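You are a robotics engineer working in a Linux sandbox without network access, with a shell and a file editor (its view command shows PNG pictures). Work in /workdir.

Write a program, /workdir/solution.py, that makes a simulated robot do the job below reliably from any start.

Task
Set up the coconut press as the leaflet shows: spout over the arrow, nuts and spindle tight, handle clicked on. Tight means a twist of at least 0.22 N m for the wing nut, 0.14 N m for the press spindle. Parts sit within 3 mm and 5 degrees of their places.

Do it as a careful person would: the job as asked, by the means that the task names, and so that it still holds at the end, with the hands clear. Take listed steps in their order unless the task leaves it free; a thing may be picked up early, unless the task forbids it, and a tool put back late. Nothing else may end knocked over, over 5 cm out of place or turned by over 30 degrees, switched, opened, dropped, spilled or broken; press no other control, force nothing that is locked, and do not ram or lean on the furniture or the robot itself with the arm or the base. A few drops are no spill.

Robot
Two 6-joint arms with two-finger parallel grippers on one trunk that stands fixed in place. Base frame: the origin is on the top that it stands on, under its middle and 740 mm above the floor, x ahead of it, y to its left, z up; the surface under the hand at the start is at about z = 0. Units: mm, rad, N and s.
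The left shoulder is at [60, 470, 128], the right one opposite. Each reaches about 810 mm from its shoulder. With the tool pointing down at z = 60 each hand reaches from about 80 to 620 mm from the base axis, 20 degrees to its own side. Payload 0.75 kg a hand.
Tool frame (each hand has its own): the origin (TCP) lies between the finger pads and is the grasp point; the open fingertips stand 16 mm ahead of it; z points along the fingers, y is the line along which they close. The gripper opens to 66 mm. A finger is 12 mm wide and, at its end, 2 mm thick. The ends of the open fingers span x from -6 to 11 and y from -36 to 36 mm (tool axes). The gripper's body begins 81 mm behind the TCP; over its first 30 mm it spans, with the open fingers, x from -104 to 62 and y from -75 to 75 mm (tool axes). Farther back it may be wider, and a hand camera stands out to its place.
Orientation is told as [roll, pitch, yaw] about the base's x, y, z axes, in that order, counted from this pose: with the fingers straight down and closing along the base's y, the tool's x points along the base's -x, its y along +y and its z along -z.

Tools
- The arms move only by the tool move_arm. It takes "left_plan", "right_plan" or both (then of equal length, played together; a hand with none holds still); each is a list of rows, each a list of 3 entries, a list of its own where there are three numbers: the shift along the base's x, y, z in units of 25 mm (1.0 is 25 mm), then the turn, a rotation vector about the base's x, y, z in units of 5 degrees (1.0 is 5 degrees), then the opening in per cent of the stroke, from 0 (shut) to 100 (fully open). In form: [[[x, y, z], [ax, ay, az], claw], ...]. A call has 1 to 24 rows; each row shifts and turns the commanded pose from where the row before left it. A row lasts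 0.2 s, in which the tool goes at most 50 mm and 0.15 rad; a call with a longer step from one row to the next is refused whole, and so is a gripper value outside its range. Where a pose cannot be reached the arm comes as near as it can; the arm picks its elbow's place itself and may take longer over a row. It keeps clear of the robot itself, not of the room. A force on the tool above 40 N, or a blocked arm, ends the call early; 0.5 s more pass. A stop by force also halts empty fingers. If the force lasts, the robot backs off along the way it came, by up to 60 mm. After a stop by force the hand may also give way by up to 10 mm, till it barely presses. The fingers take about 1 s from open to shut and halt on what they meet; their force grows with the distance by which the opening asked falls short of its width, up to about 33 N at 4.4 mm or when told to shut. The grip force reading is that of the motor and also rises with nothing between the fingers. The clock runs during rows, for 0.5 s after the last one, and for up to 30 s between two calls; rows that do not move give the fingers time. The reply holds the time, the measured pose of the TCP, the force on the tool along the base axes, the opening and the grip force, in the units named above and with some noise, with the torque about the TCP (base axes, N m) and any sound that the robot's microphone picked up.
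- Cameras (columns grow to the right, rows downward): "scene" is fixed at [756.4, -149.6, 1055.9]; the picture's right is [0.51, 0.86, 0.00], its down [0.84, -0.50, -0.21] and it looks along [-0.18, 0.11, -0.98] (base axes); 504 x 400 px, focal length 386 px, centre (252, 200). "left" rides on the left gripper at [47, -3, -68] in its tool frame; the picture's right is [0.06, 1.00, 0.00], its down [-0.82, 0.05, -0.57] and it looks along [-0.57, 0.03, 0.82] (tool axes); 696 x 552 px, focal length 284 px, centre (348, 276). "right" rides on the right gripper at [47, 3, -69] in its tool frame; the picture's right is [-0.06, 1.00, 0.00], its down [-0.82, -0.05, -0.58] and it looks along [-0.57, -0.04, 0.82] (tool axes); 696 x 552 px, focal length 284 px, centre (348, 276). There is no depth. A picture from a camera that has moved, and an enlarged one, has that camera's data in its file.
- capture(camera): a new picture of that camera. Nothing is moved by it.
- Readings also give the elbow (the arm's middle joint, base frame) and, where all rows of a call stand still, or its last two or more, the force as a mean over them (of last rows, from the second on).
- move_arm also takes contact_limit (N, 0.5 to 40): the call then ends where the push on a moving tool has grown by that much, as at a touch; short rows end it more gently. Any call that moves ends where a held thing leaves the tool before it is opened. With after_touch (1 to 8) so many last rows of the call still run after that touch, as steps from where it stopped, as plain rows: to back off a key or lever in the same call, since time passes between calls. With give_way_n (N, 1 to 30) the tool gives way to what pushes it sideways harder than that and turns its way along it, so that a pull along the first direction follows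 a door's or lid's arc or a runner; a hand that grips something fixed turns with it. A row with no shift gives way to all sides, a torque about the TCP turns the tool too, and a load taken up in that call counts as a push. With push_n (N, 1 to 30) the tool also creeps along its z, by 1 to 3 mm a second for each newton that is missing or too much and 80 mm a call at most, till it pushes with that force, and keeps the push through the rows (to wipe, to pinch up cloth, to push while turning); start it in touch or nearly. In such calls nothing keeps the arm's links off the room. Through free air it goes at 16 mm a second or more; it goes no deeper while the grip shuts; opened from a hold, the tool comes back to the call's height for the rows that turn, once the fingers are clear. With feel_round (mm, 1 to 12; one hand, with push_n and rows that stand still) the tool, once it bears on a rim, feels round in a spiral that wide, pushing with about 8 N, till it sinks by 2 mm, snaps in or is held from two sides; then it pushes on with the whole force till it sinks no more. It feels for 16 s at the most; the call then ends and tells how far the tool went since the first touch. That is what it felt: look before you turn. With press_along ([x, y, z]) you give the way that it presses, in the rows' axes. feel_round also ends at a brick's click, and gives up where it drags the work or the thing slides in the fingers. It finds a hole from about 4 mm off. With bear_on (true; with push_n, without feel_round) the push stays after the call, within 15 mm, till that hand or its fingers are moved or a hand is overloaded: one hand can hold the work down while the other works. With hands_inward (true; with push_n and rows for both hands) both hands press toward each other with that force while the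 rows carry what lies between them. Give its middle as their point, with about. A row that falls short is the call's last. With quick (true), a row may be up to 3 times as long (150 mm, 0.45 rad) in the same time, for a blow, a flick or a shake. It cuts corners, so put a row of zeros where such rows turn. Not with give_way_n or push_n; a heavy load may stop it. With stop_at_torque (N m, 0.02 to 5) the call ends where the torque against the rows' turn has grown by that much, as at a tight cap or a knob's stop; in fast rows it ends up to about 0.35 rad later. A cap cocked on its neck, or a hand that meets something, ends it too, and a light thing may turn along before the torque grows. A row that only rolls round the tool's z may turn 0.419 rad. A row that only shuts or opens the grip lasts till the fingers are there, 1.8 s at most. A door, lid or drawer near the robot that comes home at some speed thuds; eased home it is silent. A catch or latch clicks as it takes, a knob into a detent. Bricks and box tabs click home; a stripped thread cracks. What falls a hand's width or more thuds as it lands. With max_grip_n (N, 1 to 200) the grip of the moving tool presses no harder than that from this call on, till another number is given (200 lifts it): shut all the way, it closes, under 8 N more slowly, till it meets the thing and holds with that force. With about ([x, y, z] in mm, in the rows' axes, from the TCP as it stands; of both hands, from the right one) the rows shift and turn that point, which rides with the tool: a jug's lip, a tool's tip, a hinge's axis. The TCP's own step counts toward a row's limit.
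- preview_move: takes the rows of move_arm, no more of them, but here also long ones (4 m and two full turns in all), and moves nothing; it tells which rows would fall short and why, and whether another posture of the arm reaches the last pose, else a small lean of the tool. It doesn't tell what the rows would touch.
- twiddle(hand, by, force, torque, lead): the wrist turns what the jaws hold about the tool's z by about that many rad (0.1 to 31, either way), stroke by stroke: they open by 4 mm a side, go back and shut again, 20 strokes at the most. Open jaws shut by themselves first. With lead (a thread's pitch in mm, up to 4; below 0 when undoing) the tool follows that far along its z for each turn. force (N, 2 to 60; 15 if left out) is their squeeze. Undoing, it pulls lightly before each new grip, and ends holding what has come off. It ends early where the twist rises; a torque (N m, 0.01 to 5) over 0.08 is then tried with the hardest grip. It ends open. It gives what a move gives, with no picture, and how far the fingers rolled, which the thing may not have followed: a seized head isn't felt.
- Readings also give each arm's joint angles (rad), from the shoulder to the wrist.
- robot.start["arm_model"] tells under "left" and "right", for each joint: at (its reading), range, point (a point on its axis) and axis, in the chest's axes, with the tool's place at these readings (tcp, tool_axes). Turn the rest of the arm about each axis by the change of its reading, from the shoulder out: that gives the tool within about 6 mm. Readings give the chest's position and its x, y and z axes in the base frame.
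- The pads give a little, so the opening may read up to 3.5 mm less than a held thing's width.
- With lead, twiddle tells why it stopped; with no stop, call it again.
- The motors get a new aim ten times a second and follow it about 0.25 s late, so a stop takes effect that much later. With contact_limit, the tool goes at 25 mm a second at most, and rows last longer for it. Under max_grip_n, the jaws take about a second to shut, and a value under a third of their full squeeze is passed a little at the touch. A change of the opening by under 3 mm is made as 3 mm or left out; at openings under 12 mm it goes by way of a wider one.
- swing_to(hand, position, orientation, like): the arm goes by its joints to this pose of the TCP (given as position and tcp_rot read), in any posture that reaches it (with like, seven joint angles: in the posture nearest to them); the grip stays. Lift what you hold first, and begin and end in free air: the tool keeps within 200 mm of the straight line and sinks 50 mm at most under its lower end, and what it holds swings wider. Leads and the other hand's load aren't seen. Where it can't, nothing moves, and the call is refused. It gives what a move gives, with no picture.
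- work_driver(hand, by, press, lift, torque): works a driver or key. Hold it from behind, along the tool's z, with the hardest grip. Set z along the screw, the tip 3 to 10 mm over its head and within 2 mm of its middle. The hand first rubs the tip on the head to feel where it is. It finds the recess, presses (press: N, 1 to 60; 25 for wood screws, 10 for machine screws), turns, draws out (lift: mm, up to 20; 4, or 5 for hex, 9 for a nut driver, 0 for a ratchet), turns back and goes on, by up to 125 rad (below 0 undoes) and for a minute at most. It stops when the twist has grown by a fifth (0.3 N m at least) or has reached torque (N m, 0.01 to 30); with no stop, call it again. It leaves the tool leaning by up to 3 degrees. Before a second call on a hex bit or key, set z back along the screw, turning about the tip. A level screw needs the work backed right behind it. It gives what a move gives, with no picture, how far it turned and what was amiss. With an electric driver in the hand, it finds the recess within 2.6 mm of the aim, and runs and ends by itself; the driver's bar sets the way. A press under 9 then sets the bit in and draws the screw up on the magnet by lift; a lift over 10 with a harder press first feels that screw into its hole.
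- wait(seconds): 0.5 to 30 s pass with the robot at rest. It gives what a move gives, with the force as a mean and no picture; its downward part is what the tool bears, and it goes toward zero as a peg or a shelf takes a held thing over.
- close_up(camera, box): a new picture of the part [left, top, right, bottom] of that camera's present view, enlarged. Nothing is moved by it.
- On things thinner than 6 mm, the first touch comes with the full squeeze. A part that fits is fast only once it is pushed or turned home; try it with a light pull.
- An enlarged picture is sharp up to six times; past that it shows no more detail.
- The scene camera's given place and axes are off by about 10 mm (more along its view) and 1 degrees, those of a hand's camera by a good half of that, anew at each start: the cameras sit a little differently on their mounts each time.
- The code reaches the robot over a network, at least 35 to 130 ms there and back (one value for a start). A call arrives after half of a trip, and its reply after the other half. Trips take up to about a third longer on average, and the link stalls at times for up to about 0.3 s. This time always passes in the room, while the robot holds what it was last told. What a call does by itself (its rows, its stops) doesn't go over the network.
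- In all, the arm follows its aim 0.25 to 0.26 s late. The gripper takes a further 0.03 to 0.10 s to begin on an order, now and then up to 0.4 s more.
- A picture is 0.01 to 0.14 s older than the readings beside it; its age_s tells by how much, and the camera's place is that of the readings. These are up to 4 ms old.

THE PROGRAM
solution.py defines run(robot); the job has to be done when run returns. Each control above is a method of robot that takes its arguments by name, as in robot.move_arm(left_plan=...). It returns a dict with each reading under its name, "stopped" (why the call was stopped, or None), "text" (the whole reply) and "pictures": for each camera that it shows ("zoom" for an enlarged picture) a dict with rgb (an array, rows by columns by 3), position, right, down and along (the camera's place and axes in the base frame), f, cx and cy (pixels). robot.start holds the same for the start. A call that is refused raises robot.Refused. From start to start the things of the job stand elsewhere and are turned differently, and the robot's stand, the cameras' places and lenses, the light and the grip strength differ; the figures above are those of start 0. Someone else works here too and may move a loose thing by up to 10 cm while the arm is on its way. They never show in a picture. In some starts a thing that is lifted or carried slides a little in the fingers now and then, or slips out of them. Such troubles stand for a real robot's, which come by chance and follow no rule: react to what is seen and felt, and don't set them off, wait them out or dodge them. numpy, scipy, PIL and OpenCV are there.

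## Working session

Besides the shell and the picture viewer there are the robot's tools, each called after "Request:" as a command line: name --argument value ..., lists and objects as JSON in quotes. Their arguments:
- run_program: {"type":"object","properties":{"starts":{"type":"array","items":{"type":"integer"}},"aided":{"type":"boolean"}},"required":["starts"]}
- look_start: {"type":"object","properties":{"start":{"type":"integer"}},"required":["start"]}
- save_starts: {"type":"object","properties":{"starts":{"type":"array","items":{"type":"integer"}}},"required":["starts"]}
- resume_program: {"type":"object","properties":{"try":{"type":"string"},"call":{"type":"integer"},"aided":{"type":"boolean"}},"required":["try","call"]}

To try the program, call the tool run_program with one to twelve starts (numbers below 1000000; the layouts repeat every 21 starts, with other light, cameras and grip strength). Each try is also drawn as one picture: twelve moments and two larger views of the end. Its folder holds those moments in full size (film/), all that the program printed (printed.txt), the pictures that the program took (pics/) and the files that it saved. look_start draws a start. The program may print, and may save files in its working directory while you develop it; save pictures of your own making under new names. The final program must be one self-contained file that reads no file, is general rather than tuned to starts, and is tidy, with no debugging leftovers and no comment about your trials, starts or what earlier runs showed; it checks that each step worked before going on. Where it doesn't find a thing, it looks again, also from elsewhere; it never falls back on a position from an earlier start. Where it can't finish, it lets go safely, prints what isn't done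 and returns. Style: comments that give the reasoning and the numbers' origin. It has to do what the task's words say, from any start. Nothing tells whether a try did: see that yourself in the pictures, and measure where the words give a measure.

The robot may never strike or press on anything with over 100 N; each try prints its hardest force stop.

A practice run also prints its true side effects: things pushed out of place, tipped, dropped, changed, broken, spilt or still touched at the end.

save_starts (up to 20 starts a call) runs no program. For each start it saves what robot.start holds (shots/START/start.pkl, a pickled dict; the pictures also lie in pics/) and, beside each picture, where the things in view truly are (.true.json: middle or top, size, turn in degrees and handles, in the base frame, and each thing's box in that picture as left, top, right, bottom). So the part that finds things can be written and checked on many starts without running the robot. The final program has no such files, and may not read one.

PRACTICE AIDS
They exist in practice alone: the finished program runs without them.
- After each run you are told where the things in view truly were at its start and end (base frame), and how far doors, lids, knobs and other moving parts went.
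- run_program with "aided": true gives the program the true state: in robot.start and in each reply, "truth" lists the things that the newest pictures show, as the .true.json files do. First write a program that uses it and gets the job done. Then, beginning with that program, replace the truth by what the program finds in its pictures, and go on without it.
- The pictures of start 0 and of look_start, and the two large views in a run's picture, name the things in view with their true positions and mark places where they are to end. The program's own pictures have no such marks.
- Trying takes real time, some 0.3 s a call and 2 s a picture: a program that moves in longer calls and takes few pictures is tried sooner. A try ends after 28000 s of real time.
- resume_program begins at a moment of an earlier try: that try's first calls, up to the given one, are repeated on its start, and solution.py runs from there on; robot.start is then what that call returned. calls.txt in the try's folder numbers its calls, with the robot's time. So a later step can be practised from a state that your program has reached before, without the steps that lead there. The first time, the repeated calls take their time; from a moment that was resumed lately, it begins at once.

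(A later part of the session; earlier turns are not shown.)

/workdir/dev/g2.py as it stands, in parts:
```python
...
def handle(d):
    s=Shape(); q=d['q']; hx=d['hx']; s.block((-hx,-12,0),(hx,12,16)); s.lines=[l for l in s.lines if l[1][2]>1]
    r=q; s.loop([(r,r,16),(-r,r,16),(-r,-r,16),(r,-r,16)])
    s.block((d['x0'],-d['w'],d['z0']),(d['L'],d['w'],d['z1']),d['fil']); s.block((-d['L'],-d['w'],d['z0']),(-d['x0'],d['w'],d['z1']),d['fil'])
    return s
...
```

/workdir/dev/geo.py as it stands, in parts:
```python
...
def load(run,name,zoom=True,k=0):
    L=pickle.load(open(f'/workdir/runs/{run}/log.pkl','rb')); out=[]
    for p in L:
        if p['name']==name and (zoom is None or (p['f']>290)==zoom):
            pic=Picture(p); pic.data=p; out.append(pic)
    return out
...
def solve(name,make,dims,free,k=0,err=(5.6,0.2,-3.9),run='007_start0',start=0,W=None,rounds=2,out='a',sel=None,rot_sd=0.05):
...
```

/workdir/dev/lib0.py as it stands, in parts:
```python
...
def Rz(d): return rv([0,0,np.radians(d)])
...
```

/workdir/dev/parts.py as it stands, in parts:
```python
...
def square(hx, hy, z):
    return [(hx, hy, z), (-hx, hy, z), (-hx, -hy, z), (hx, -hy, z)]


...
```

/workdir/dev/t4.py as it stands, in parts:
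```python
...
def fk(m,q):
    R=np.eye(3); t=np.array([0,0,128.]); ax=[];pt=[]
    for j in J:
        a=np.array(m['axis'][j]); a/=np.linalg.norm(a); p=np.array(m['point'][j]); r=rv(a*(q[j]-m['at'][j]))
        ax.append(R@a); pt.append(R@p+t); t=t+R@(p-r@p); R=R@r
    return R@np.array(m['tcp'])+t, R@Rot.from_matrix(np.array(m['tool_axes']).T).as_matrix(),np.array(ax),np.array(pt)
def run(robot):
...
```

```bash
mkdir -p /workdir/src && cd /workdir/src && cat > a_geometry.py <<'E'
"""Sets up the coconut press: pan, basket, bundle, plate, beam, wing nuts, spindle, handle.

Every part is found by fitting its known edges to the pictures. One Kalman filter holds the
parts' poses together with the errors of the cameras and of the arms' readings, so each look
also calibrates the robot. Lengths are in mm; angles are in rad unless a name says deg.
"""
import cv2
import numpy as np
from numpy.linalg import norm
from scipy.spatial import ConvexHull
from scipy.spatial.transform import Rotation

DEG = np.pi / 180
UP = np.array([0., 0., 1.])


class Trouble(Exception):
    """A step did not work; the text says how."""


# ---------------------------------------------------------------- geometry

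def unit(v):
    v = np.asarray(v, float)
    return v / np.maximum(norm(v, axis=-1, keepdims=True), 1e-12)


def frame(R=None, p=(0, 0, 0)):
    T = np.eye(4)
    if R is not None:
        T[:3, :3] = R
    T[:3, 3] = p
    return T


def shift(x=0., y=0., z=0.):
    return frame(None, (x, y, z))


def spin(axis, angle):
    """A turn about the x, y or z axis (0, 1, 2)."""
    i, j = (axis + 1) % 3, (axis + 2) % 3
    T = np.eye(4)
    T[i, i] = T[j, j] = np.cos(angle)
    T[j, i] = np.sin(angle)
    T[i, j] = -T[j, i]
    return T


def inv(T):
    return frame(T[:3, :3].T, -T[:3, :3].T @ T[:3, 3])


def apply(T, P):
    return np.asarray(P, float) @ T[:3, :3].T + T[:3, 3]


def motion(x):
    """The frame for six numbers: a rotation vector, then a shift."""
    return frame(Rotation.from_rotvec(np.array(x[:3], float)).as_matrix(), x[3:])


def numbers(T):
    """The inverse of motion."""
    return np.r_[Rotation.from_matrix(T[:3, :3]).as_rotvec(), T[:3, 3]]


def between(A, B, part):
    return A @ motion(part * numbers(inv(A) @ B))


def adjoint(T):
    """Carries a small motion from the frame T into the frame that T is given in."""
    A = np.zeros((6, 6))
    A[:3, :3] = A[3:, 3:] = T[:3, :3]
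    A[3:, :3] = np.cross(T[:3, 3], T[:3, :3].T).T
    return A


def yaw_of(T):
    return np.arctan2(T[1, 0] - T[0, 1], T[0, 0] + T[1, 1])


def tilt_of(T):
    return np.arccos(np.clip(T[2, 2], -1, 1))


def wrap(angle, period=2 * np.pi):
    return (angle + period / 2) % period - period / 2


def spread(tilt_deg, yaw_deg, level, height):
    """A pose's covariance from its standard deviations."""
    return np.diag(np.square([tilt_deg * DEG, tilt_deg * DEG, yaw_deg * DEG, level, level, height]))


E
cat > b_shapes.py <<'E'
# ---------------------------------------------------------------- shapes

class Shape:
    """The edges that a thing shows and the solids that it is made of, in its own frame."""

    def __init__(self):
        self.rings, self.lines, self.rods, self.tubes, self.hulls = [], [], [], [], []
        self.skin = np.zeros((0, 3))

    def ring(self, r, z, x=0., y=0., fillet=0.):
        self.rings.append((x, y, z, r, fillet))

    def path(self, *points):
        points = np.array(points, float)
        self.lines += zip(points, points[1:])

    def rectangle(self, x, y, z):
        self.path((x, y, z), (-x, y, z), (-x, -y, z), (x, -y, z), (x, y, z))

    def rod(self, a, b, r):
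        self.rods.append((np.array(a, float), np.array(b, float), r))

    def tube(self, r, z0, z1, bore=0., x=0., y=0.):
        self.tubes.append((x, y, r, bore, z0, z1))
        a = np.linspace(0, 2 * np.pi, max(6, int(r)), endpoint=False)
        for radius in np.arange(r, bore, -10.):
            for z in np.linspace(z0, z1, 2 + int((z1 - z0) / 8)) if radius == r else [z1]:
                self.skin = np.vstack([self.skin, np.c_[x + radius * np.cos(a), y + radius * np.sin(a), 0 * a + z]])

    def hull(self, corners):
        self.hulls.append(np.unique(ConvexHull(corners).equations.round(6), axis=0))
        self.skin = np.vstack([self.skin, corners])

    def box(self, lo, hi, place=np.eye(4)):
        axes = [np.linspace(a, b, 2 + int((b - a) / 12)) for a, b in zip(lo, hi)]
        grid = np.stack(np.meshgrid(*axes), -1).reshape(-1, 3)
        outer = ((grid == lo) | (grid == hi))[:, :2].any(1) | (grid[:, 2] == hi[2])
        self.hull(apply(place, grid[outer]))

    def cylinder(self, r, z0, z1, bore=0., x=0., y=0., foot=True, top=True):
        self.tube(r, z0, z1, bore, x, y)
        self.rod((x, y, z0), (x, y, z1), r)
        if top:
            self.ring(r, z1, x, y)
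        if foot:
            self.ring(r, z0, x, y)
        if bore:
            self.ring(bore, z1, x, y)

    def block(self, lo, hi, fillet=0.):
        """A box without its lower edges, which shadows mimic too well."""
        (x0, y0, z0), (x1, y1, z1) = np.add(lo, (fillet, fillet, 0)), np.subtract(hi, fillet)
        edges = [((x0, y, z1), (x1, y, z1)) for y in (y0, y1)] + [((x, y0, z1), (x, y1, z1)) for x in (x0, x1)]
        for a, b in edges + [((x, y, z0), (x, y, z1)) for x in (x0, x1) for y in (y0, y1)]:
            if fillet:
                self.rod(a, b, fillet)
            else:
                self.path(a, b)
        self.box(np.add(lo, .3 * fillet), np.subtract(hi, .3 * fillet))

    def outline(self, eye, step):
        """Points on the edges as seen from eye, about step apart, and their tangents."""
        points, tangents = [], []

        def straight(a, b):
            n = max(1, round(norm(b - a) / step))
            points.append(a + np.outer((np.arange(n) + .5) / n, b - a))
            tangents.append(np.tile(unit(b - a), (n, 1)))

        for x, y, z, r, fillet in self.rings:
            a = np.linspace(0, 2 * np.pi, max(6, round(2 * np.pi * r / step)), endpoint=False)
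            out, tangent = np.c_[np.cos(a), np.sin(a), 0 * a], np.c_[-np.sin(a), np.cos(a), 0 * a]
            p = out * (r - fillet) + (x, y, z - fillet)
            if fillet:
                side = unit(np.cross(tangent, eye - p))
                p = p + fillet * side * np.sign((side * (out + UP)).sum(1))[:, None]
            points.append(p)
            tangents.append(tangent)
        for a, b in self.lines:
            straight(a, b)
        for a, b, r in self.rods:
            axis = unit(b - a)
            off = eye - a - axis * ((eye - a) @ axis)
            c = min(r / max(norm(off), 1e-6), 1.)
            across = np.sqrt(1 - c * c) * np.cross(axis, unit(off))
            for side in (c * unit(off) + across, c * unit(off) - across):
                straight(a + r * side, b + r * side)
        return np.vstack(points), np.vstack(tangents)

    def hides(self, P, eye, skin=.12):
        """Which of the points P lie behind one of the solids, each shrunk by skin."""
        d = eye - P
        d = np.where(np.abs(d) < 1e-9, 1e-9, d)
        hidden = np.zeros(len(P), bool)
        for planes in self.hulls:
            rate = d @ planes[:, :3].T + 1e-12
            t = -(P @ planes[:, :3].T + planes[:, 3] + skin) / rate
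            hidden |= np.where(rate < 0, t, 0).max(1, initial=0) < np.where(rate > 0, t, 1).min(1, initial=1)
        a = (d[:, :2] ** 2).sum(1)
        for x, y, r, bore, z0, z1 in self.tubes:
            q = P[:, :2] - (x, y)
            mid = -(q * d[:, :2]).sum(1) / a
            miss = (q ** 2).sum(1) - a * mid ** 2
            outer, inner = (np.sqrt(np.maximum(s ** 2 - miss, 0) / a) for s in (r - skin, max(bore + skin, 0)))
            t0, t1 = (z0 + skin - P[:, 2]) / d[:, 2], (z1 - skin - P[:, 2]) / d[:, 2]
            lo = np.maximum(np.maximum(np.minimum(t0, t1), mid - outer), 0)
            hi = np.minimum(np.minimum(np.maximum(t0, t1), mid + outer), 1)
            hidden |= (lo < hi) & ((lo < mid - inner) | (hi > mid + inner) | (bore == 0))
        return hidden

    def distance(self, P):
        """How far each of the points P is from the solids; near corners it comes out too small."""
        d = np.full(len(P), np.inf)
        for planes in self.hulls:
            d = np.minimum(d, (P @ planes[:, :3].T + planes[:, 3]).max(1))
        for x, y, r, bore, z0, z1 in self.tubes:
            radius = np.hypot(P[:, 0] - x, P[:, 1] - y)
            d = np.minimum(d, np.max([radius - r, bore - radius - 99 * (bore == 0), z0 - P[:, 2], P[:, 2] - z1], 0))
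        return d


# The sizes were measured in close-ups. Each origin lies under the middle of the thing's foot.
POST_X = 72.      # the posts stand this far either side of the base's middle
BASE_TOP = 18.
SHOULDER_Z = 133.  # the beam rests on the posts' shoulders
STUD_TOP = 160.
BEAM_HIGH = 18.
PAN_FLOOR = 3.5


def base_shape():
    s = Shape()
    s.block((-100, -70, 0), (100, 70, BASE_TOP), 4.8)
    s.cylinder(57, BASE_TOP, 22.8, bore=53)
    s.ring(53, BASE_TOP)
    for x in (-POST_X, POST_X):
        s.cylinder(11, BASE_TOP, 22.5, x=x, foot=False)
        s.cylinder(7.4, 22.5, SHOULDER_Z, x=x, foot=False)
        s.cylinder(3.8, SHOULDER_Z, 158.5, x=x, top=False)
        s.ring(2.8, STUD_TOP, x=x)
    return s


def pan_shape():
    """The spout points along -y, as does the arrow on the base."""
    s = Shape()
    s.cylinder(52, 0, 26, bore=49.35)
    s.tube(52, 0, PAN_FLOOR)
    s.rod((0, -52, 12.2), (0, -81, 12.2), 5.4)
    s.box((-3.6, -81, 8.6), (3.6, -52, 15.8))
    for a in np.arange(30, 360, 60) * DEG:
        s.cylinder(2.46, 4, 9, x=39.7 * np.cos(a), y=39.7 * np.sin(a), top=False)
    return s


def basket_shape():
    s = Shape()
    s.cylinder(36, 0, 70, bore=33)
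    return s


def bundle_shape():
    s = Shape()
    s.cylinder(28.5, 8, 47, foot=False, top=False)
    s.tube(24, 0, 54)
    s.ring(29, 42)
    s.ring(28.5, 55, fillet=8.)
    return s


def plate_shape():
    s = Shape()
    s.cylinder(32, 1, 7, top=False, foot=False)
    s.ring(32, 7.6, fillet=1.)
    s.cylinder(11.1, 7.6, 35, top=False)
    s.ring(11.1, 36, fillet=1.)
    return s


def beam_shape():
    s = Shape()
    s.block((-88, -15, 0), (88, 15, BEAM_HIGH))
    s.cylinder(14, BEAM_HIGH, 24, bore=8.4)
    for x in (-POST_X, POST_X):
        s.ring(4.4, BEAM_HIGH, x=x)
    return s


def nut_shape():
    s = Shape()
    s.cylinder(9, 0, 11, bore=4.3)
    for sign in (1, -1):
        wing = [(19 * sign, 12), (19 * sign, 22), (13 * sign, 22), (7 * sign, 11)]
        for y in (-2, 2):
            s.path(*[(x, y, z) for x, z in wing])
        for x, z in wing[1:3]:
            s.path((x, -2, z), (x, 2, z))
        s.hull([(x, y, z) for x, z in wing + [(8.5 * sign, 2)] for y in (-2, 2)])
    return s


def spindle_shape():
    s = Shape()
    s.cylinder(6.9, 0, 33.4, top=False, foot=False)
    s.cylinder(8, 33.4, 56, top=False)
    s.cylinder(15.75, 56, 73, top=False)
    s.ring(15.75, 74, fillet=1.)
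    s.block((-5, -5, 74), (5, 5, 85.5))
    s.rectangle(5, 5, 74)
    s.rectangle(3.4, 3.4, 88)
    s.box((-3.4, -3.4, 80), (3.4, 3.4, 88))
    return s


def handle_shape():
    s = Shape()
    s.block((-13, -12, 0), (13, 12, 16))
    s.rectangle(5.5, 5.5, 16)
    s.block((13.3, -7.8, 0), (60, 7.8, 15.4), 3.)
    s.block((-60, -7.8, 0), (-13.3, 7.8, 15.4), 3.)
    return s


def slab_shape(height):
    """The board and the rack."""
    s = Shape()
    s.block((-130, -150, 0), (130, 150, height))
    return s


def leaflet_shape():
    """An A3 sheet that leans back; the origin is the middle of its lower edge, and it faces -y."""
    s = Shape()
    lean = spin(0, -27 * DEG)
    s.box((-210, 0, 0), (210, 3, 297), lean)
    s.path(*apply(lean, [(-210, 0, 0), (210, 0, 0), (210, 0, 297), (-210, 0, 297), (-210, 0, 0)]))
    return s


def hand_shape(gap):
    """The hand in the tool frame, with those edges of the fingers that its own camera sees."""
    s = Shape()
    y = gap / 2 - .3
    for side in (1, -1):
        mirror = np.array([1, side, 1])
        s.path(*np.array([(-20.5, y + 4.7, -34), (-3, y, 16), (6.8, y, 16), (6.8, y + 1.6, 16),
                          (11.9, y + 11.2, -8)]) * mirror)
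        tip = [(x, y + out, 16) for x in (-3, 6.8) for out in (0, 1.6)]
        root = [(-27.5, y + 6.6, -54), (29, y + 6.6, -54), (-18, y + 29.7, -54), (21.6, y + 29.7, -54)]
        s.hull(np.array(tip + root) * mirror)
        s.hull(np.array([(x, y + out, z) for x in (-24, 24) for out in (8, 32) for z in (-28, -74)]) * mirror)
    s.box((-32, -75, -102), (28, 75, -74))
    s.box((-112, -26, -140), (-32, 26, -92))
    s.box((28, -12, -100), (62, 12, -72))
    s.tube(38, -215, -102)
    return s


E
cat > c_vision.py <<'E'
# ---------------------------------------------------------------- pictures

class Picture:
    def __init__(self, data):
        self.rgb = np.asarray(data['rgb'])
        self.f, self.centre = data['f'], np.array([data['cx'], data['cy']]) - .5
        axes = np.stack([data['right'], data['down'], data['along']], 1)
        self.read = frame(Rotation.from_matrix(axes).as_matrix(), data['position'])
        self.size = np.array(self.rgb.shape[1::-1])
        # On a log scale an edge in the shade counts like one in the light. Colour gets more
        # weight than brightness, since the edge of a shadow has little of it.
        log = np.log(self.rgb.astype(np.float32) + 25)
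        grey = log.mean(2, keepdims=True)
        self.log = .7 * grey + 2 * (log - grey)
        self.cache = {}

    def project(self, P):
        return self.centre + self.f * P[..., :2] / np.maximum(P[..., 2:], 1e-3)

    def gradients(self, blur):
        if blur not in self.cache:
            smooth = cv2.GaussianBlur(self.log, (0, 0), blur)
            self.cache[blur] = [cv2.Sobel(smooth, -1, *d, scale=.31 * blur) for d in ((1, 0), (0, 1))]
        return self.cache[blur]

    def directions(self, cell):
        """Per cell of pixels, the edges' direction as a doubled angle; of length 1 for a clear edge."""
        if ('directions', cell) not in self.cache:
            gx, gy = self.gradients(max(1., .6 * cell))
            z = (gx * gx - gy * gy).sum(2) + 2j * (gx * gy).sum(2)
            z = z / (np.abs(z) + .1 ** 2)
            z = cv2.GaussianBlur(np.dstack([z.real, z.imag]), (0, 0), .5 * cell)
            self.cache['directions', cell] = z[::cell, ::cell].copy()
        return self.cache['directions', cell]

    def nearest_edges(self, uv, normal, reach):
        """For each point the way along its normal to the likeliest edge, and that edge's clearness."""
        s = np.arange(-int(reach) - 2, int(reach) + 3, dtype=np.float32)
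        at = (uv[:, None] + s[None, :, None] * normal[:, None]).astype(np.float32)
        gx, gy = (cv2.remap(g, at[..., 0], at[..., 1], cv2.INTER_CUBIC)
                  for g in self.gradients(1. if reach < 6 else 1.5))
        nx, ny = normal[:, 0, None, None], normal[:, 1, None, None]
        # An edge counts only where it runs within 30 degrees of the expected one.
        g = np.sqrt(np.maximum(((gx * nx + gy * ny) ** 2 - 3 * (gy * nx - gx * ny) ** 2).sum(2), 0))
        mid = g[:, 1:-1]
        clear = (mid >= g[:, :-2]) * (mid > g[:, 2:]) * mid ** 2 / (mid ** 2 + .08 ** 2)
        k = (clear * mid ** .25 * np.exp(-.5 * (s[1:-1] / (.6 * reach)) ** 2)).argmax(1)
        rows = np.arange(len(uv))
        a, b, c = g[rows, k], g[rows, k + 1], g[rows, k + 2]
        return s[k + 1] + np.clip(.5 * (a - c) / np.minimum(a - 2 * b + c, -1e-9), -.5, .5), clear[rows, k]

    def best_shift(self, uv, normal, reach, cell):
        """The shift of up to reach pixels that lays an outline best on the edges, and the match."""
        r = int(reach / cell) + 1
        field = np.pad(self.directions(cell), ((r + 1, r + 1), (r + 1, r + 1), (0, 0)))
        doubled = np.c_[normal[:, 0] ** 2 - normal[:, 1] ** 2, 2 * normal[:, 0] * normal[:, 1]].astype(np.float32)
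        total = np.zeros((2 * r + 1, 2 * r + 1), np.float32)
        for (u, v), want in zip(np.round(uv / cell).astype(int) + 1, doubled):
            total += field[v:v + 2 * r + 1, u:u + 2 * r + 1] @ want
        v, u = np.unravel_index(total.argmax(), total.shape)
        return np.array([u - r, v - r]) * cell, total[v, u] / (len(uv) + 10)


class Matcher:
    """Fits one shape to one picture. Poses are those of the shape in the camera's frame."""

    def __init__(self, picture, shape, screens=()):
        self.picture, self.shape, self.screens = picture, shape, screens

    def visible(self, T, pixels):
        """The edge points in view, about pixels apart: own frame, place and normal in the picture."""
        pic, eye = self.picture, inv(T)[:3, 3]
        P, tangent = self.shape.outline(eye, max(pixels * norm(eye) / pic.f, .3))
        C = apply(T, P)
        uv = pic.project(C)
        normal = unit((pic.project(C + .05 * tangent @ T[:3, :3].T) - uv)[:, ::-1] * (1, -1))
        seen = (C[:, 2] > 10) & (uv > 3).all(1) & (uv < pic.size - 4).all(1) & ~self.shape.hides(P, eye)
        for shape, place, skin in self.screens:
            seen[seen] = ~shape.hides(apply(inv(place), C[seen]), inv(place)[:3, 3], skin)
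        return P[seen], uv[seen], normal[seen]

    def rates(self, T, P, way):
        """How many pixels each point moves along its way, per small motion of the shape."""
        C = apply(T, P)
        g = np.c_[way, -(way * C[:, :2]).sum(1) / C[:, 2]] * self.picture.f / C[:, 2:] @ T[:3, :3]
        return np.c_[np.cross(P, g), g]

    def slide(self, T, doubt, reach, cell):
        """T moved by the best shift in the picture, in the way that its covariance makes likeliest."""
        P, uv, normal = self.visible(T, 2.5 * cell)
        if len(P) < 8:
            return 0., T
        step, match = self.picture.best_shift(uv, normal, reach, cell)
        J = np.array([self.rates(T, P, np.tile(way, (len(P), 1))).mean(0) for way in np.eye(2)])
        return match, T @ motion(doubt @ J.T @ np.linalg.solve(J @ doubt @ J.T + 1e-3 * np.eye(2), step))

    def fit(self, T, expected, doubt, reach):
        """Draws T onto the edges. Gives the share of the outline found, the pose and its information."""
        prior = np.linalg.inv(doubt + 1e-10 * np.eye(6))
        for reach in np.maximum(reach * .7 ** np.arange(7), 3):
            P, uv, normal = self.visible(T, 4)
            if len(P) < 12:
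                return 0., T, np.zeros((6, 6))
            # The shapes are true to about 0.2 mm, the edges to about a pixel.
            noise = np.hypot(1., .2 * self.picture.f / np.median(apply(T, P)[:, 2]))
            off, clear = self.picture.nearest_edges(uv, normal, max(reach, 2 * noise))
            J, x = self.rates(T, P, normal), np.zeros(6)
            for scale in (.6, .6, .3, .3, .3):
                miss = (off - J @ x) / max(scale * reach, noise)
                weight = clear / (1 + miss ** 2) ** 2 / (2 * noise) ** 2
                information = J.T @ (J * weight[:, None])
                x = np.linalg.solve(information + prior, J.T @ (weight * off) + prior @ numbers(inv(T) @ expected))
            T = T @ motion(x)
        return (clear * np.exp(-.5 * ((off - J @ x) / noise) ** 2)).sum() / (len(P) + 10), T, information

    def find(self, expected, doubt):
        """Like fit, from starting points that cover the doubt about the expected pose."""
        P, uv, normal = self.visible(expected, 8)
        if len(P) < 8:
            return 0., expected, np.zeros((6, 6))
        J = self.rates(expected, P, normal)
        reach = 3 * np.sqrt(np.percentile(((J @ doubt) * J).sum(1), 90))
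        starts = [expected]
        if reach > 8:
            cell = int(np.clip(reach / 14, 2, 5))
            draws = np.random.default_rng(0).multivariate_normal(np.zeros(6), doubt, int(min(reach, 40)))
            slid = [self.slide(expected @ motion(x), doubt, reach, cell) for x in [np.zeros(6), *draws]]
            starts += [T for _, T in sorted(slid, key=lambda s: -s[0])[:3]]
        return max((self.fit(T, expected, doubt, np.clip(reach, 5, 12)) for T in starts), key=lambda r: r[0])


E
cat > d_filter.py <<'E'
# ---------------------------------------------------------------- what is known

class Filter:
    """A Kalman filter over six numbers for each member. The members form a tree of frames."""

    def __init__(self):
        self.members, self.covariance = [], np.zeros((0, 0))

    def add(self, member, covariance):
        self.members.append(member)
        self.covariance = np.pad(self.covariance, (0, 6))
        slot = slice(len(self.covariance) - 6, len(self.covariance))
        self.covariance[slot, slot] = covariance
        return slot

    def rates(self, body, viewer=None):
        """How the body moves against the viewer, in its own frame, per change of the state."""
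        J = np.zeros((6, len(self.covariance)))
        for member, sign in ((body, 1), (viewer, -1)):
            while member:
                J[:, member.slot] += sign * member.twists()
                member = member.parent
        return adjoint(inv(body.pose())) @ J

    def doubt(self, body, viewer=None):
        J = self.rates(body, viewer)
        return J @ self.covariance @ J.T

    def update(self, body, viewer, seen, information):
        """Takes in that the body was seen at this pose in the viewer's frame."""
        done = np.zeros(len(self.covariance))
        for _ in range(3):  # errors of several degrees are not linear enough for one round
            J = self.rates(body, viewer)
            miss = numbers(inv(body.pose()) @ (viewer.pose() if viewer else np.eye(4)) @ seen) + J @ done
            gain = self.covariance @ J.T @ np.linalg.solve(np.eye(6) + information @ J @ self.covariance @ J.T,
                                                           information)
            for member in self.members:
                member.nudge((gain @ miss - done)[member.slot])
            done = gain @ miss
        self.covariance -= gain @ J @ self.covariance
        self.covariance = (self.covariance + self.covariance.T) / 2


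class Body:
    """A frame at an uncertain place in its parent's frame."""

    def __init__(self, known, parent, place, covariance):
        self.known, self.parent, self.place = known, parent, place
        self.slot = known.add(self, covariance)

    def pose(self):
        return self.parent.pose() @ self.place if self.parent else self.place

    def twists(self):
        return adjoint(self.pose())

    def nudge(self, x):
        self.place = self.place @ motion(x)

    def loosen(self, covariance, keep=1.):
        """Keeps that share of what is known about the place and adds new doubt."""
        self.known.covariance[self.slot] *= keep
        self.known.covariance[:, self.slot] *= keep
        self.known.covariance[self.slot, self.slot] += covariance

    def put(self, parent, place, covariance):
        self.parent, self.place = parent, place
        self.loosen(covariance, keep=0.)

    def hand_to(self, parent, covariance):
        """From now on the body moves with another parent."""
        change = np.eye(len(self.known.covariance))
        change[self.slot] = self.known.rates(self, parent)
        self.known.covariance = change @ self.known.covariance @ change.T
        self.parent, self.place = parent, inv(parent.pose()) @ self.pose() if parent else self.pose()
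        self.loosen(covariance)


class Thing(Body):
    def __init__(self, known, name, shape, period):
        """period: the turn about its z after which it looks the same; 0 for a round thing."""
        super().__init__(known, None, np.eye(4), np.zeros((6, 6)))
        self.name, self.shape, self.period, self.found = name, shape, period, False

    def skin(self):
        return apply(self.pose(), self.shape.skin)


class Linkage:
    """An arm's six joints, each of which truly stands at its reading plus an unknown offset.

    The angles are counted so that the tool's axes are Rz(a) Ry(b + c) Rz(d) Ry(e) Rz(f), with
    the elbow up and e above 0.
    """

    def __init__(self, known, parent, model, chest):
        points = np.array(model['point']) + chest
        tcp = np.array(model['tcp']) + chest
        self.parent, self.shoulder = parent, points[1]
        self.lengths = norm([points[3] - points[1], points[5] - points[3], tcp - points[5]], axis=1)
        self.q = self.angles(frame(np.array(model['tool_axes']).T, tcp))
        # The waist and the rolls have ranges that are the same both ways, so their signs don't matter.
        joints = [0, 1, 3, 4, 5, 6]
        zero = (self.q - np.array(model['at'])[joints]) * [0, 1, 1, 0, 1, 0]
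        self.limits = np.array(model['range'])[joints] + zero[:, None]
        self.offsets = np.zeros(6)
        self.slot = known.add(self, np.diag(np.square(np.array([1., 1.2, 1.5, 3.5, 3.5, 3.5]) * DEG)))

    def frames(self, q):
        upper, fore, hand = self.lengths
        frames = [frame(None, self.shoulder)]
        for axis, angle, length in zip((2, 1, 1, 2, 1, 2), q, (0, 0, upper, fore, 0, 0)):
            frames.append(frames[-1] @ shift(z=length) @ spin(axis, angle))
        return frames[1:] + [frames[-1] @ shift(z=hand)]

    def tool(self, q):
        return self.frames(q)[-1]

    def angles(self, T):
        """The joint angles for a pose of the tool; out of reach the elbow comes out straight."""
        upper, fore, hand = self.lengths
        x, y, z = T[:3, 3] - hand * T[:3, 2] - self.shoulder
        a = np.arctan2(y, x)
        c = np.arccos(np.clip((x * x + y * y + z * z - upper ** 2 - fore ** 2) / (2 * upper * fore), -1, 1))
        b = np.arctan2(np.hypot(x, y), z) - np.arctan2(fore * np.sin(c), upper + fore * np.cos(c))
        M = (spin(2, a) @ spin(1, b + c)).T[:3, :3] @ T[:3, :3]
        return np.array([a, b, c, np.arctan2(M[1, 2], M[0, 2]), tilt_of(M), np.arctan2(M[2, 1], -M[2, 0])])

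    def pose(self):
        return self.parent.pose() @ self.tool(self.q + self.offsets)

    def twists(self):
        stand = self.parent.pose()
        return np.array([adjoint(stand @ F)[:, axis]
                         for F, axis in zip(self.frames(self.q + self.offsets), (2, 1, 1, 2, 1, 2))]).T

    def nudge(self, x):
        self.offsets = self.offsets + x


E
cd .. && python -c "
import pickle,numpy as np
L=pickle.load(open('runs/007_start0/log.pkl','rb'))
for p in L[:2]: print({k:v for k,v in p.items() if k not in('rgb','truth','read')})
for s in range(20):
    st=pickle.load(open(f'shots/{s}/start.pkl','rb')); print(s,st['left_position'],st['left_tcp_rot'],st['right_position'],st['right_tcp_rot'],st['arm_model']['left']['point'][1],st['chest position'])
"
```

```text
{'position': array([393.9, 313.2, 212.2]), 'right': array([ 0.3579,  0.9337, -0.0073]), 'down': array([ 0.7634, -0.2881,  0.578 ]), 'along': array([ 0.5376, -0.2125, -0.8159]), 'f': 283.5, 'cx': 348.0, 'cy': 276.0, 'age_s': 0.098, 'cam': 'left', 'name': 'red press handle'}
{'position': array([393.9, 313.2, 212.2]), 'right': array([ 0.3579,  0.9337, -0.0073]), 'down': array([ 0.7634, -0.2881,  0.578 ]), 'along': array([ 0.5376, -0.2125, -0.8159]), 'f': 738.2, 'cx': 344.1, 'cy': 463.5, 'age_s': 0.111, 'cam': 'left', 'name': 'red press handle'}
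0 [360.4, 211.1, 219.2] [0.016, 0.017, -0.004] [323.1, -139.5, 219.2] [-0.018, 0.014, 0.009] [60.0, 470.0, 0.0] [0.2, 0.1, 127.9]
1 [370.2, 193.1, 218.6] [0.016, 0.017, -0.005] [275.7, -80.7, 256.8] [-0.019, 0.013, 0.008] [60.0, 470.0, 0.0] [0.0, 0.0, 128.0]
2 [337.8, 100.0, 218.4] [0.019, 0.016, -0.007] [316.8, -727.8, 266.2] [0.017, 0.021, -0.003] [60.0, 470.0, 0.0] [0.1, 0.0, 127.9]
3 [345.3, 68.6, 217.6] [0.019, 0.016, -0.009] [422.1, -303.3, 219.4] [-0.01, 0.019, 0.002] [60.0, 470.0, 0.0] [0.0, -0.1, 127.9]
4 [366.2, 200.4, 219.8] [0.013, 0.016, -0.004] [333.7, -109.8, 219.1] [-0.015, 0.012, 0.007] [60.0, 470.0, 0.0] [-0.0, -0.1, 127.9]
5 [314.2, 730.6, 240.8] [-0.017, 0.021, 0.005] [332.6, -111.7, 218.4] [-0.018, 0.014, 0.007] [60.0, 470.0, 0.0] [0.1, -0.1, 127.8]
6 [308.3, 174.9, 280.8] [0.016, 0.014, -0.005] [314.7, -160.3, 258.9] [-0.016, 0.014, 0.005] [60.0, 470.0, 0.0] [-0.0, -0.0, 127.9]
7 [312.0, 731.6, 212.2] [-0.019, 0.021, 0.004] [325.8, -133.4, 267.7] [-0.016, 0.012, 0.007] [60.0, 470.0, 0.0] [-0.1, -0.1, 128.1]
8 [311.3, 168.2, 277.4] [0.017, 0.014, -0.005] [328.9, -123.4, 218.2] [-0.019, 0.016, 0.009] [60.0, 470.0, 0.0] [-0.1, 0.1, 128.1]
9 [371.9, 189.9, 219.5] [0.014, 0.016, -0.005] [332.8, -112.6, 218.1] [-0.019, 0.014, 0.003] [60.0, 470.0, 0.0] [0.0, -0.0, 128.1]
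10 [314.0, 729.4, 208.7] [-0.017, 0.021, 0.003] [336.3, -100.6, 218.1] [-0.018, 0.012, 0.009] [60.0, 470.0, 0.0] [0.1, -0.0, 127.9]
11 [317.9, 725.9, 210.2] [-0.018, 0.019, 0.004] [325.8, -132.8, 218.7] [-0.018, 0.014, 0.005] [60.0, 470.0, 0.0] [0.0, -0.1, 128.0]
12 [324.2, 139.3, 219.0] [0.017, 0.014, -0.005] [324.2, -137.6, 242.5] [-0.016, 0.012, 0.007] [60.0, 470.0, 0.0] [0.0, 0.1, 128.0]
13 [304.6, 179.9, 281.0] [0.017, 0.014, -0.005] [341.2, -702.0, 270.9] [0.017, 0.022, -0.007] [60.0, 470.0, 0.0] [0.0, -0.1, 128.0]
14 [314.7, 729.2, 210.0] [-0.018, 0.023, 0.003] [335.0, -106.7, 240.7] [-0.018, 0.016, 0.008] [60.0, 470.0, 0.0] [0.0, -0.0, 128.0]
15 [328.1, 129.2, 218.6] [0.018, 0.016, -0.005] [338.7, -91.1, 218.0] [-0.017, 0.012, 0.007] [60.0, 470.0, 0.0] [0.1, -0.1, 128.0]
16 [307.9, 735.7, 209.8] [-0.017, 0.021, 0.005] [324.0, -136.7, 218.2] [-0.019, 0.014, 0.007] [60.0, 470.0, 0.0] [-0.0, -0.0, 127.9]
17 [327.5, 132.8, 218.7] [0.017, 0.014, -0.004] [334.9, -105.6, 218.0] [-0.019, 0.016, 0.009] [60.0, 470.0, 0.0] [-0.0, 0.2, 128.0]
18 [310.5, 164.2, 257.3] [0.018, 0.014, -0.01] [330.2, -712.1, 209.1] [0.018, 0.023, -0.007] [60.0, 470.0, 0.0] [0.0, -0.0, 127.8]
19 [313.9, 731.1, 242.2] [-0.017, 0.019, 0.006] [336.3, -100.0, 218.6] [-0.016, 0.012, 0.007] [60.0, 470.0, 0.0] [-0.2, -0.2, 128.2]
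```

```bash
cd /workdir/src && cat > e_arm.py <<'E'
# ---------------------------------------------------------------- the arms

OPEN = 65.9
# How far each joint's aim has to lead before friction lets it move; from sweeps in small steps.
FRICTION = np.array([6.5, 14., 5., 3., 3., 7.]) * 1e-3
# What the joint offsets don't explain of the tool's true pose; it changes along the way.
STRAY = spread(.2, .2, .7, .7)


def reading(reply, side):
    axes = Rotation.from_euler('xyz', reply[side + '_tcp_rot']).as_matrix() @ np.diag([-1., 1., -1.])
    return frame(axes, reply[side + '_position'])


class Camera(Body):
    def __init__(self, known, name, parent, place, covariance, picture):
        super().__init__(known, parent, place, covariance)
        self.name, self.nominal, self.wide = name, place, picture


class Arm:
    """Moves the true tool, as the filter knows it, against friction and sag."""

    def __init__(self, robot, side, known):
        self.robot, self.side, start = robot, side, robot.start
        self.stand = Body(known, None, np.eye(4), spread(.15, .15, 5., 3.))
        self.links = Linkage(known, self.stand, start['arm_model'][side], np.array(start['chest position']))
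        self.tool = Body(known, self.links, np.eye(4), STRAY)
        picture = Picture(start['pictures'][side])
        self.camera = Camera(known, side, self.tool, inv(reading(start, side)) @ picture.read,
                             spread(.4, .4, 4., 6.), picture)
        self.held, self.claw = None, 100.
        self.take_reply(start)
        self.sag = np.array([0., -.014, -.005, 0., -.005, 0.])  # a first guess, which every free move mends
        self.aim = self.links.q + self.sag

    def take_pose(self, T):
        step = numbers(inv(self.links.tool(self.links.q)) @ T)
        self.links.q = self.links.angles(T)
        way = norm(step[3:]) + 200 * norm(step[:3])
        if way > .5:
            keep = np.exp(-way / 250)
            self.tool.place = motion(keep * numbers(self.tool.place))
            # The second term is the step of the joints' encoders.
            self.tool.loosen((1 - keep ** 2) * STRAY + spread(.04, .04, .25, .25), keep)

    def take_reply(self, reply):
        self.take_pose(reading(reply, self.side))
        self.gap, self.force = reply[self.side + '_finger_gap'], np.array(reply[self.side + '_ft_force'])
        self.torque, self.reply = np.array(reply[self.side + '_torque']), reply

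    def pose(self):
        return self.tool.pose()

    def angles(self, T):
        """The readings at which the true tool stands at T."""
        return self.links.angles(inv(self.stand.pose()) @ T @ inv(self.tool.place)) - self.links.offsets

    def slack(self, q):
        """The least that any joint has left, in rad, to its limit, a straight elbow or a straight wrist."""
        low, high = self.links.limits.T
        return min((q - low).min(), (high - q).min(), q[2] - .2, q[4] - .25)

    def rows(self, aims):
        rows = []
        for aim in aims:
            A, B = self.links.tool(self.aim), self.links.tool(aim)
            turn = A[:3, :3] @ numbers(inv(A) @ B)[:3]
            rows.append([((B - A)[:3, 3] / 25).tolist(), (turn / (5 * DEG)).tolist(), self.claw])
            self.aim = aim
        return rows

    def dense(self, aims, pace):
        """The aims with more between them, so that no row is longer than pace mm or 0.14 rad."""
        dense = []
        for a, b in zip([self.aim, *aims], aims):
            n = 1
            while True:
                path = np.linspace(a, b, n + 1)
                tools = [self.links.tool(q) for q in path]
                steps = np.array([numbers(inv(A) @ B) for A, B in zip(tools, tools[1:])])
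                over = max(norm(steps[:, 3:], axis=1).max() / pace, norm(steps[:, :3], axis=1).max() / .14)
                if over <= 1:
                    break
                n = max(n + 1, int(n * over))
            dense += list(path[1:])
        return dense

    def play(self, aims, pace=30., **options):
        """Sends the aims. True if all of them ran."""
        aims = self.dense(aims, pace)
        for k in range(0, len(aims), 24):
            self.take_reply(self.robot.move_arm(**{self.side + '_plan': self.rows(aims[k:k + 24])}, **options))
            if self.reply['stopped']:
                self.aim = self.links.q.copy()
                return False
        return True

    def lead(self, path):
        """The aims that make the joints follow a path of readings."""
        path = np.array(path)
        rate = np.diff(path, axis=0, prepend=[self.links.q]) * len(path)
        return path + self.sag + FRICTION * np.clip(rate / .002, -1, 1)

    def follow(self, path, pace=30., free=True):
        """Goes through a path of readings. In free air the miss at the end mends the sag."""
        aims = self.lead(path)
        done = self.play(aims, pace)
        if done and free:
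            driven = np.abs(aims[-1] - path[-1] - self.sag) > .9 * FRICTION
            self.sag += driven * np.clip(.7 * (path[-1] - self.links.q), -.02, .02)
        return done

    def straight(self, goal, start=None):
        start = self.pose() if start is None else start
        step = numbers(inv(start) @ goal)
        n = 1 + int(max(norm(step[3:]) / 15, norm(step[:3]) / .1))
        return [self.angles(between(start, goal, k / n)) for k in range(1, n + 1)]

    def line(self, goal, pace=15., free=True):
        return self.follow(self.straight(goal), pace, free)

    def settle(self, goal, body=None, within=(1., 1.5, 1., 2.), tries=8):
        """Brings the tool, or a body that it holds, to the goal. within: tilt, yaw (deg), level, height (mm).

        A joint that moves lands about 0.002 rad off, so each step moves only those joints that
        gain more than that; for the last millimetre these are mostly the wrist's.
        """
        body, scale = body or self.tool, np.sqrt(np.diag(spread(*within)))
        for attempt in range(tries + 1):
            at = body.pose()
            miss = np.r_[at[:3, :3] @ numbers(inv(at) @ goal)[:3], (goal - at)[:3, 3]] / scale
            worst = max(norm(miss[:2]), abs(miss[2]), norm(miss[3:5]), abs(miss[5]))
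            if worst <= 1 or attempt == tries:
                return worst <= 1
            J = adjoint(shift(*-at[:3, 3])) @ self.links.twists() / scale[:, None]
            steps = []
            for choice in range(1, 64):
                moving = (choice >> np.arange(6)) % 2
                step = np.linalg.lstsq(J * moving, miss, rcond=None)[0] * moving
                steps.append((norm(J @ step - miss) ** 2 + norm(J * moving * .002) ** 2, step))
            step = min(steps, key=lambda s: s[0])[1]
            if not self.follow([self.links.q + np.clip(step, -.1, .1)]):
                return False

    def anchor(self):
        """Sets the aim anew, in free air: rows only add to it, and a stop leaves it unknown."""
        T = self.links.tool(self.aim)
        orientation = Rotation.from_matrix(T[:3, :3] @ np.diag([-1., 1., -1.])).as_euler('xyz')
        self.take_reply(self.robot.swing_to(hand=self.side, position=T[:3, 3].tolist(),
                                            orientation=orientation.tolist()))

    def grip(self, gap, **options):
        self.claw = float(np.clip(100 * gap / OPEN, 0, 100))
        self.play([self.aim], **options)

    def solids(self, q=None, gap=None):
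        """The hand and the two links with their poses."""
        q = self.links.q if q is None else q
        frames = [self.stand.pose() @ F for F in self.links.frames(q + self.links.offsets)]
        hand = hand_shape(round(self.gap if gap is None else gap, 1))
        return [(hand, frames[-1] @ self.tool.place), (LINK, frames[1]), (LINK, frames[2])]


def pointing(yaw, lean=0.):
    """A tool pose at the origin: fingers down and turned by yaw, their tips leaning ahead by lean.

    The lean is about the line along which they close, so the pads stay upright; the hand's
    camera is on the low side.
    """
    return spin(2, yaw) @ spin(1, np.pi - lean)


E
python - <<'E'
s=open('b_shapes.py').read()
s=s.replace("def hand_shape(gap):","@functools.cache\ndef hand_shape(gap):")
s+='''LINK = Shape()  # the upper arm or the forearm
LINK.tube(36, -20, 320)


'''
open('b_shapes.py','w').write(s)
s=open('a_geometry.py').read()
s=s.replace("import cv2\n","import functools\n\nimport cv2\n")
open('a_geometry.py','w').write(s)
E
cd /workdir && cat > build.sh <<'E'
#!/bin/bash
# build.sh [extra files]: src/*.py (+ dev hooks) -> solution.py
cd /workdir; cat src/[a-z]_*.py "$@" > solution.py; python -m py_compile solution.py && wc -l solution.py
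E
chmod +x build.sh; cat > dev/collect.py <<'E'

import pickle, os
np.set_printoptions(precision=1,suppress=True,linewidth=200)
def run(robot):
    known=Filter(); arms={s:Arm(robot,s,known) for s in('left','right')}; log=[]
    def snap(cam,name,box=None):
        o=robot.capture(camera=cam) if box is None else robot.close_up(camera=cam,box=[int(b) for b in box])
        p=dict(o['pictures']['zoom' if box is not None else cam]); p.update(cam=cam,name=name,truth=o.get('truth'),q={s:a.links.q.copy() for s,a in arms.items()},gap={s:a.gap for s,a in arms.items()})
        log.append(p); return p
    park={s:a.angles(shift(300,y,260)@pointing(0)) for (s,a),y in zip(arms.items(),(500,-500))}
    for s,a in arms.items():
        a.anchor(); a.follow([park[s]],45)
    p=snap('scene','all'); T={}
    for t in p['truth']: T.setdefault(t['name'],[]).append(t)
    pic=Picture(p)
    for name,(x0,x1,y0,y1) in dict(right=(310,730,-510,-80),mid=(230,700,-200,220),left=(370,730,90,500)).items():
        uv=pic.project(apply(inv(pic.read),[(x,y,z) for x in(x0,x1) for y in(y0,y1) for z in(0,60)]))
        snap('scene',name,np.r_[np.maximum(uv.min(0),0),np.minimum(uv.max(0),pic.size)])
    c=np.array(T['coconut press base'][0]['centre'])
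    for s,a in arms.items():
        d=c[:2]-a.links.shoulder[:2]; az=np.arctan2(d[1],d[0]); u=unit(d)
        for k,(back,z,dy,lean) in enumerate(((170,235,0,10),(150,230,-50,12),(150,225,50,12))):
            yaw=az+dy*DEG; pos=c[:2]-u*(back-60)-70*np.array([np.cos(yaw),np.sin(yaw)])
            while True:
                q=a.angles(shift(*pos,z)@spin(2,az)@spin(1,-lean*DEG)@pointing(dy*DEG))
                if a.slack(q)>.15: break
                pos=pos-5*u
            a.follow([q],45); print(s,(a.links.q-q)*1000,a.sag*1000); snap(s,'cal')
            if k==0:
                for rep in range(4):
                    goal=a.pose()@motion(np.random.normal(0,1,6)*[.01,.01,.01,3,3,3]); n0=a.reply['time']
                    ok=a.settle(goal,within=(1,1.5,.6,1.)); print('  settle',ok,round((a.reply['time']-n0)/.8),(a.pose()-goal)[:3,3])
        a.follow([park[s]],45)
    st={k:v for k,v in robot.start.items()}
    pickle.dump(dict(start=st,log=log),open('log.pkl','wb'))
E
./build.sh dev/collect.py
```

```text
840 solution.py
```

Request:
run_program --starts '[0,2]' --aided true

```text
start 0: the program ran to its end; ended at 69 s after 73 calls; force stops 0; side effects: none; picture: runs/012_start0/film.png
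truly, at the start (base frame, mm): coconut press base middle [500.0, 50.0, 80.0], turned 90.0 degrees; drip pan middle [614.0, -185.0, 23.0], turned 90.0 degrees; pierced basket middle [363.0, -310.0, 40.0], turned 53.0 degrees; grated coconut bundle middle [635.0, -81.0, 28.0], turned 158.0 degrees; pressing plate middle [571.0, -330.0, 28.0], turned -142.0 degrees; cross beam middle [639.0, 299.0, 41.0], turned 84.0 degrees; wing nut middle [553.0, 243.0, 40.0], turned 84.0 degrees; wing nut middle [561.0, 318.0, 40.0], turned 84.0 degrees; press spindle middle [489.0, 396.0, 49.0], turned 84.0 degrees; red press handle middle [457.0, 289.0, 37.0], turned 84.0 degrees; coconut press leaflet middle [186.0, 49.0, 133.0], turned 89.0 degrees; press parts rack middle [542.0, 330.0, 15.0], turned 84.0 degrees; press parts board middle [544.0, -240.0, 5.0], turned 90.0 degrees
truly, at the end (base frame, mm): coconut press base middle [500.0, 50.0, 80.0], turned 90.0 degrees; drip pan middle [614.0, -185.0, 23.0], turned 90.0 degrees; pierced basket middle [363.0, -310.0, 40.0], turned 53.0 degrees; grated coconut bundle middle [635.0, -81.0, 28.0], turned 158.0 degrees; pressing plate middle [571.0, -330.0, 28.0], turned -142.0 degrees; cross beam middle [639.0, 299.0, 41.0], turned 84.0 degrees; wing nut middle [553.0, 243.0, 40.0], turned 84.0 degrees; wing nut middle [561.0, 318.0, 40.0], turned 84.0 degrees; press spindle middle [489.0, 396.0, 49.0], turned 84.0 degrees; red press handle middle [457.0, 289.0, 37.0], turned 84.0 degrees; press parts rack middle [542.0, 330.0, 15.0], turned 84.0 degrees; press parts board middle [544.0, -240.0, 5.0], turned 90.0 degrees
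left [-6.9 21.1 -3.6 -4.8  7.  -0.7] [  4.7 -16.9  -9.8  -0.6  -1.8   3.1]
  settle True 7 [ 0.   0.3 -0.9]
  settle False 8 [-0.4  0.3 -1. ]
  settle True 3 [ 0.3 -0.3 -0.8]
  settle True 8 [-0.3  0.2 -0. ]
left [ 3.   0.6 14.4  3.6 -2.4 -4.6] [ -1.  -16.7 -16.4  -2.7  -1.    2.9]
left [ -4.5   0.4 -10.5   0.2  -1.6   2.9] [  2.2 -16.9  -9.   -2.8   0.1   0.9]
right [10.  16.8 12.  -0.6 -6.3  3.7] [ -5.4 -16.4 -13.8   0.    1.7  -2.3]
  settle False 8 [ 0.9  0.7 -0.5]
  settle True 3 [ 0.1 -0.3 -0.9]
  settle False 8 [-0.2 -0.3 -0.5]
  settle True 6 [ 0.   0.6 -0.1]
right [-2.5  2.   1.   2.   1.9  4.6] [ -3.7 -21.2 -14.5  -0.5  -1.4   0.1]
right [-9.4 -1.   0.5  1.2  2.5  0.8] [  2.9 -20.5 -14.8  -1.3  -3.2  -0.5]

start 2: the program ran to its end; ended at 55 s after 56 calls; force stops 0; side effects: none; picture: runs/012_start2/film.png
truly, at the start (base frame, mm): coconut press base middle [511.0, 13.0, 80.0], turned 89.0 degrees; drip pan middle [574.0, -207.0, 23.0], turned -103.0 degrees; pierced basket middle [416.0, -317.0, 45.0], turned 13.0 degrees; grated coconut bundle middle [552.0, -352.0, 38.0], turned 175.0 degrees; pressing plate middle [639.0, -368.0, 28.0], turned -70.0 degrees; cross beam middle [630.0, 260.0, 41.0], turned 87.0 degrees; wing nut middle [548.0, 199.0, 40.0], turned 87.0 degrees; wing nut middle [551.0, 274.0, 40.0], turned 87.0 degrees; press spindle middle [474.0, 347.0, 49.0], turned 87.0 degrees; red press handle middle [449.0, 238.0, 37.0], turned 87.0 degrees; coconut press leaflet middle [172.0, 21.0, 133.0], turned 91.0 degrees; press parts rack middle [531.0, 285.0, 15.0], turned 87.0 degrees
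truly, at the end (base frame, mm): coconut press base middle [511.0, 13.0, 80.0], turned 89.0 degrees; drip pan middle [574.0, -207.0, 23.0], turned -103.0 degrees; pierced basket middle [416.0, -317.0, 45.0], turned 13.0 degrees; grated coconut bundle middle [552.0, -352.0, 38.0], turned 175.0 degrees; pressing plate middle [639.0, -368.0, 28.0], turned -70.0 degrees; cross beam middle [630.0, 260.0, 41.0], turned 87.0 degrees; wing nut middle [548.0, 199.0, 40.0], turned 87.0 degrees; wing nut middle [551.0, 274.0, 40.0], turned 87.0 degrees; press spindle middle [474.0, 347.0, 49.0], turned 87.0 degrees; red press handle middle [449.0, 238.0, 37.0], turned 87.0 degrees; press parts rack middle [531.0, 285.0, 15.0], turned 87.0 degrees; press parts board middle [530.0, -285.0, 5.0], turned 90.0 degrees
left [-7.5 16.2 11.9 -5.1 -1.6  0.9] [  5.4 -14.3 -12.3   0.4  -0.8   2.8]
  settle True 4 [-0.3  0.   0.8]
  settle True 3 [-0.4 -0.4 -0.4]
  settle True 3 [ 0.   0.2 -0.6]
  settle True 2 [-0.5 -0.1 -0.8]
left [ 2.6 -0.9  6.1  3.1 -3.3 -3.5] [ -0.2 -19.6 -14.9  -0.5  -3.2   0.1]
left [-2.5 -3.5 -7.2 -1.4  2.9  5.8] [  1.6 -17.2  -9.9   0.5  -5.2  -3.9]
right [ 8.6 17.5 10.2 -1.3 -3.2  8.3] [ -2.6 -15.3 -13.3   0.   -0.6  -1. ]
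  settle False 8 [-0.2  0.2  0.7]
  settle True 2 [ 0.4 -0.  -0.9]
  settle False 8 [ 0.4 -0.5  1.1]
  settle True 4 [ 0.3 -0.5  0.3]
right [ 0.4  5.2 -5.2 -2.1  4.2  2.7] [ -2.2 -23.8  -9.2   3.8  -5.4  -1.3]
right [-2.9 -2.1 -1.   3.4  1.2  1. ] [ -0.2 -22.3  -8.5   1.4  -6.3  -2. ]
```

```bash
cd /workdir
sed -i 's/np.array(\[0., -.014, -.005, 0., -.005, 0.\])/np.array([0., -.018, -.011, 0., -.002, 0.])/' src/e_arm.py
sed -i 's/if k==0:/if False:/; s/print(s,(a.links.q-q)\*1000,a.sag\*1000); //' dev/collect.py && ./build.sh dev/collect.py
```

```text
840 solution.py
```

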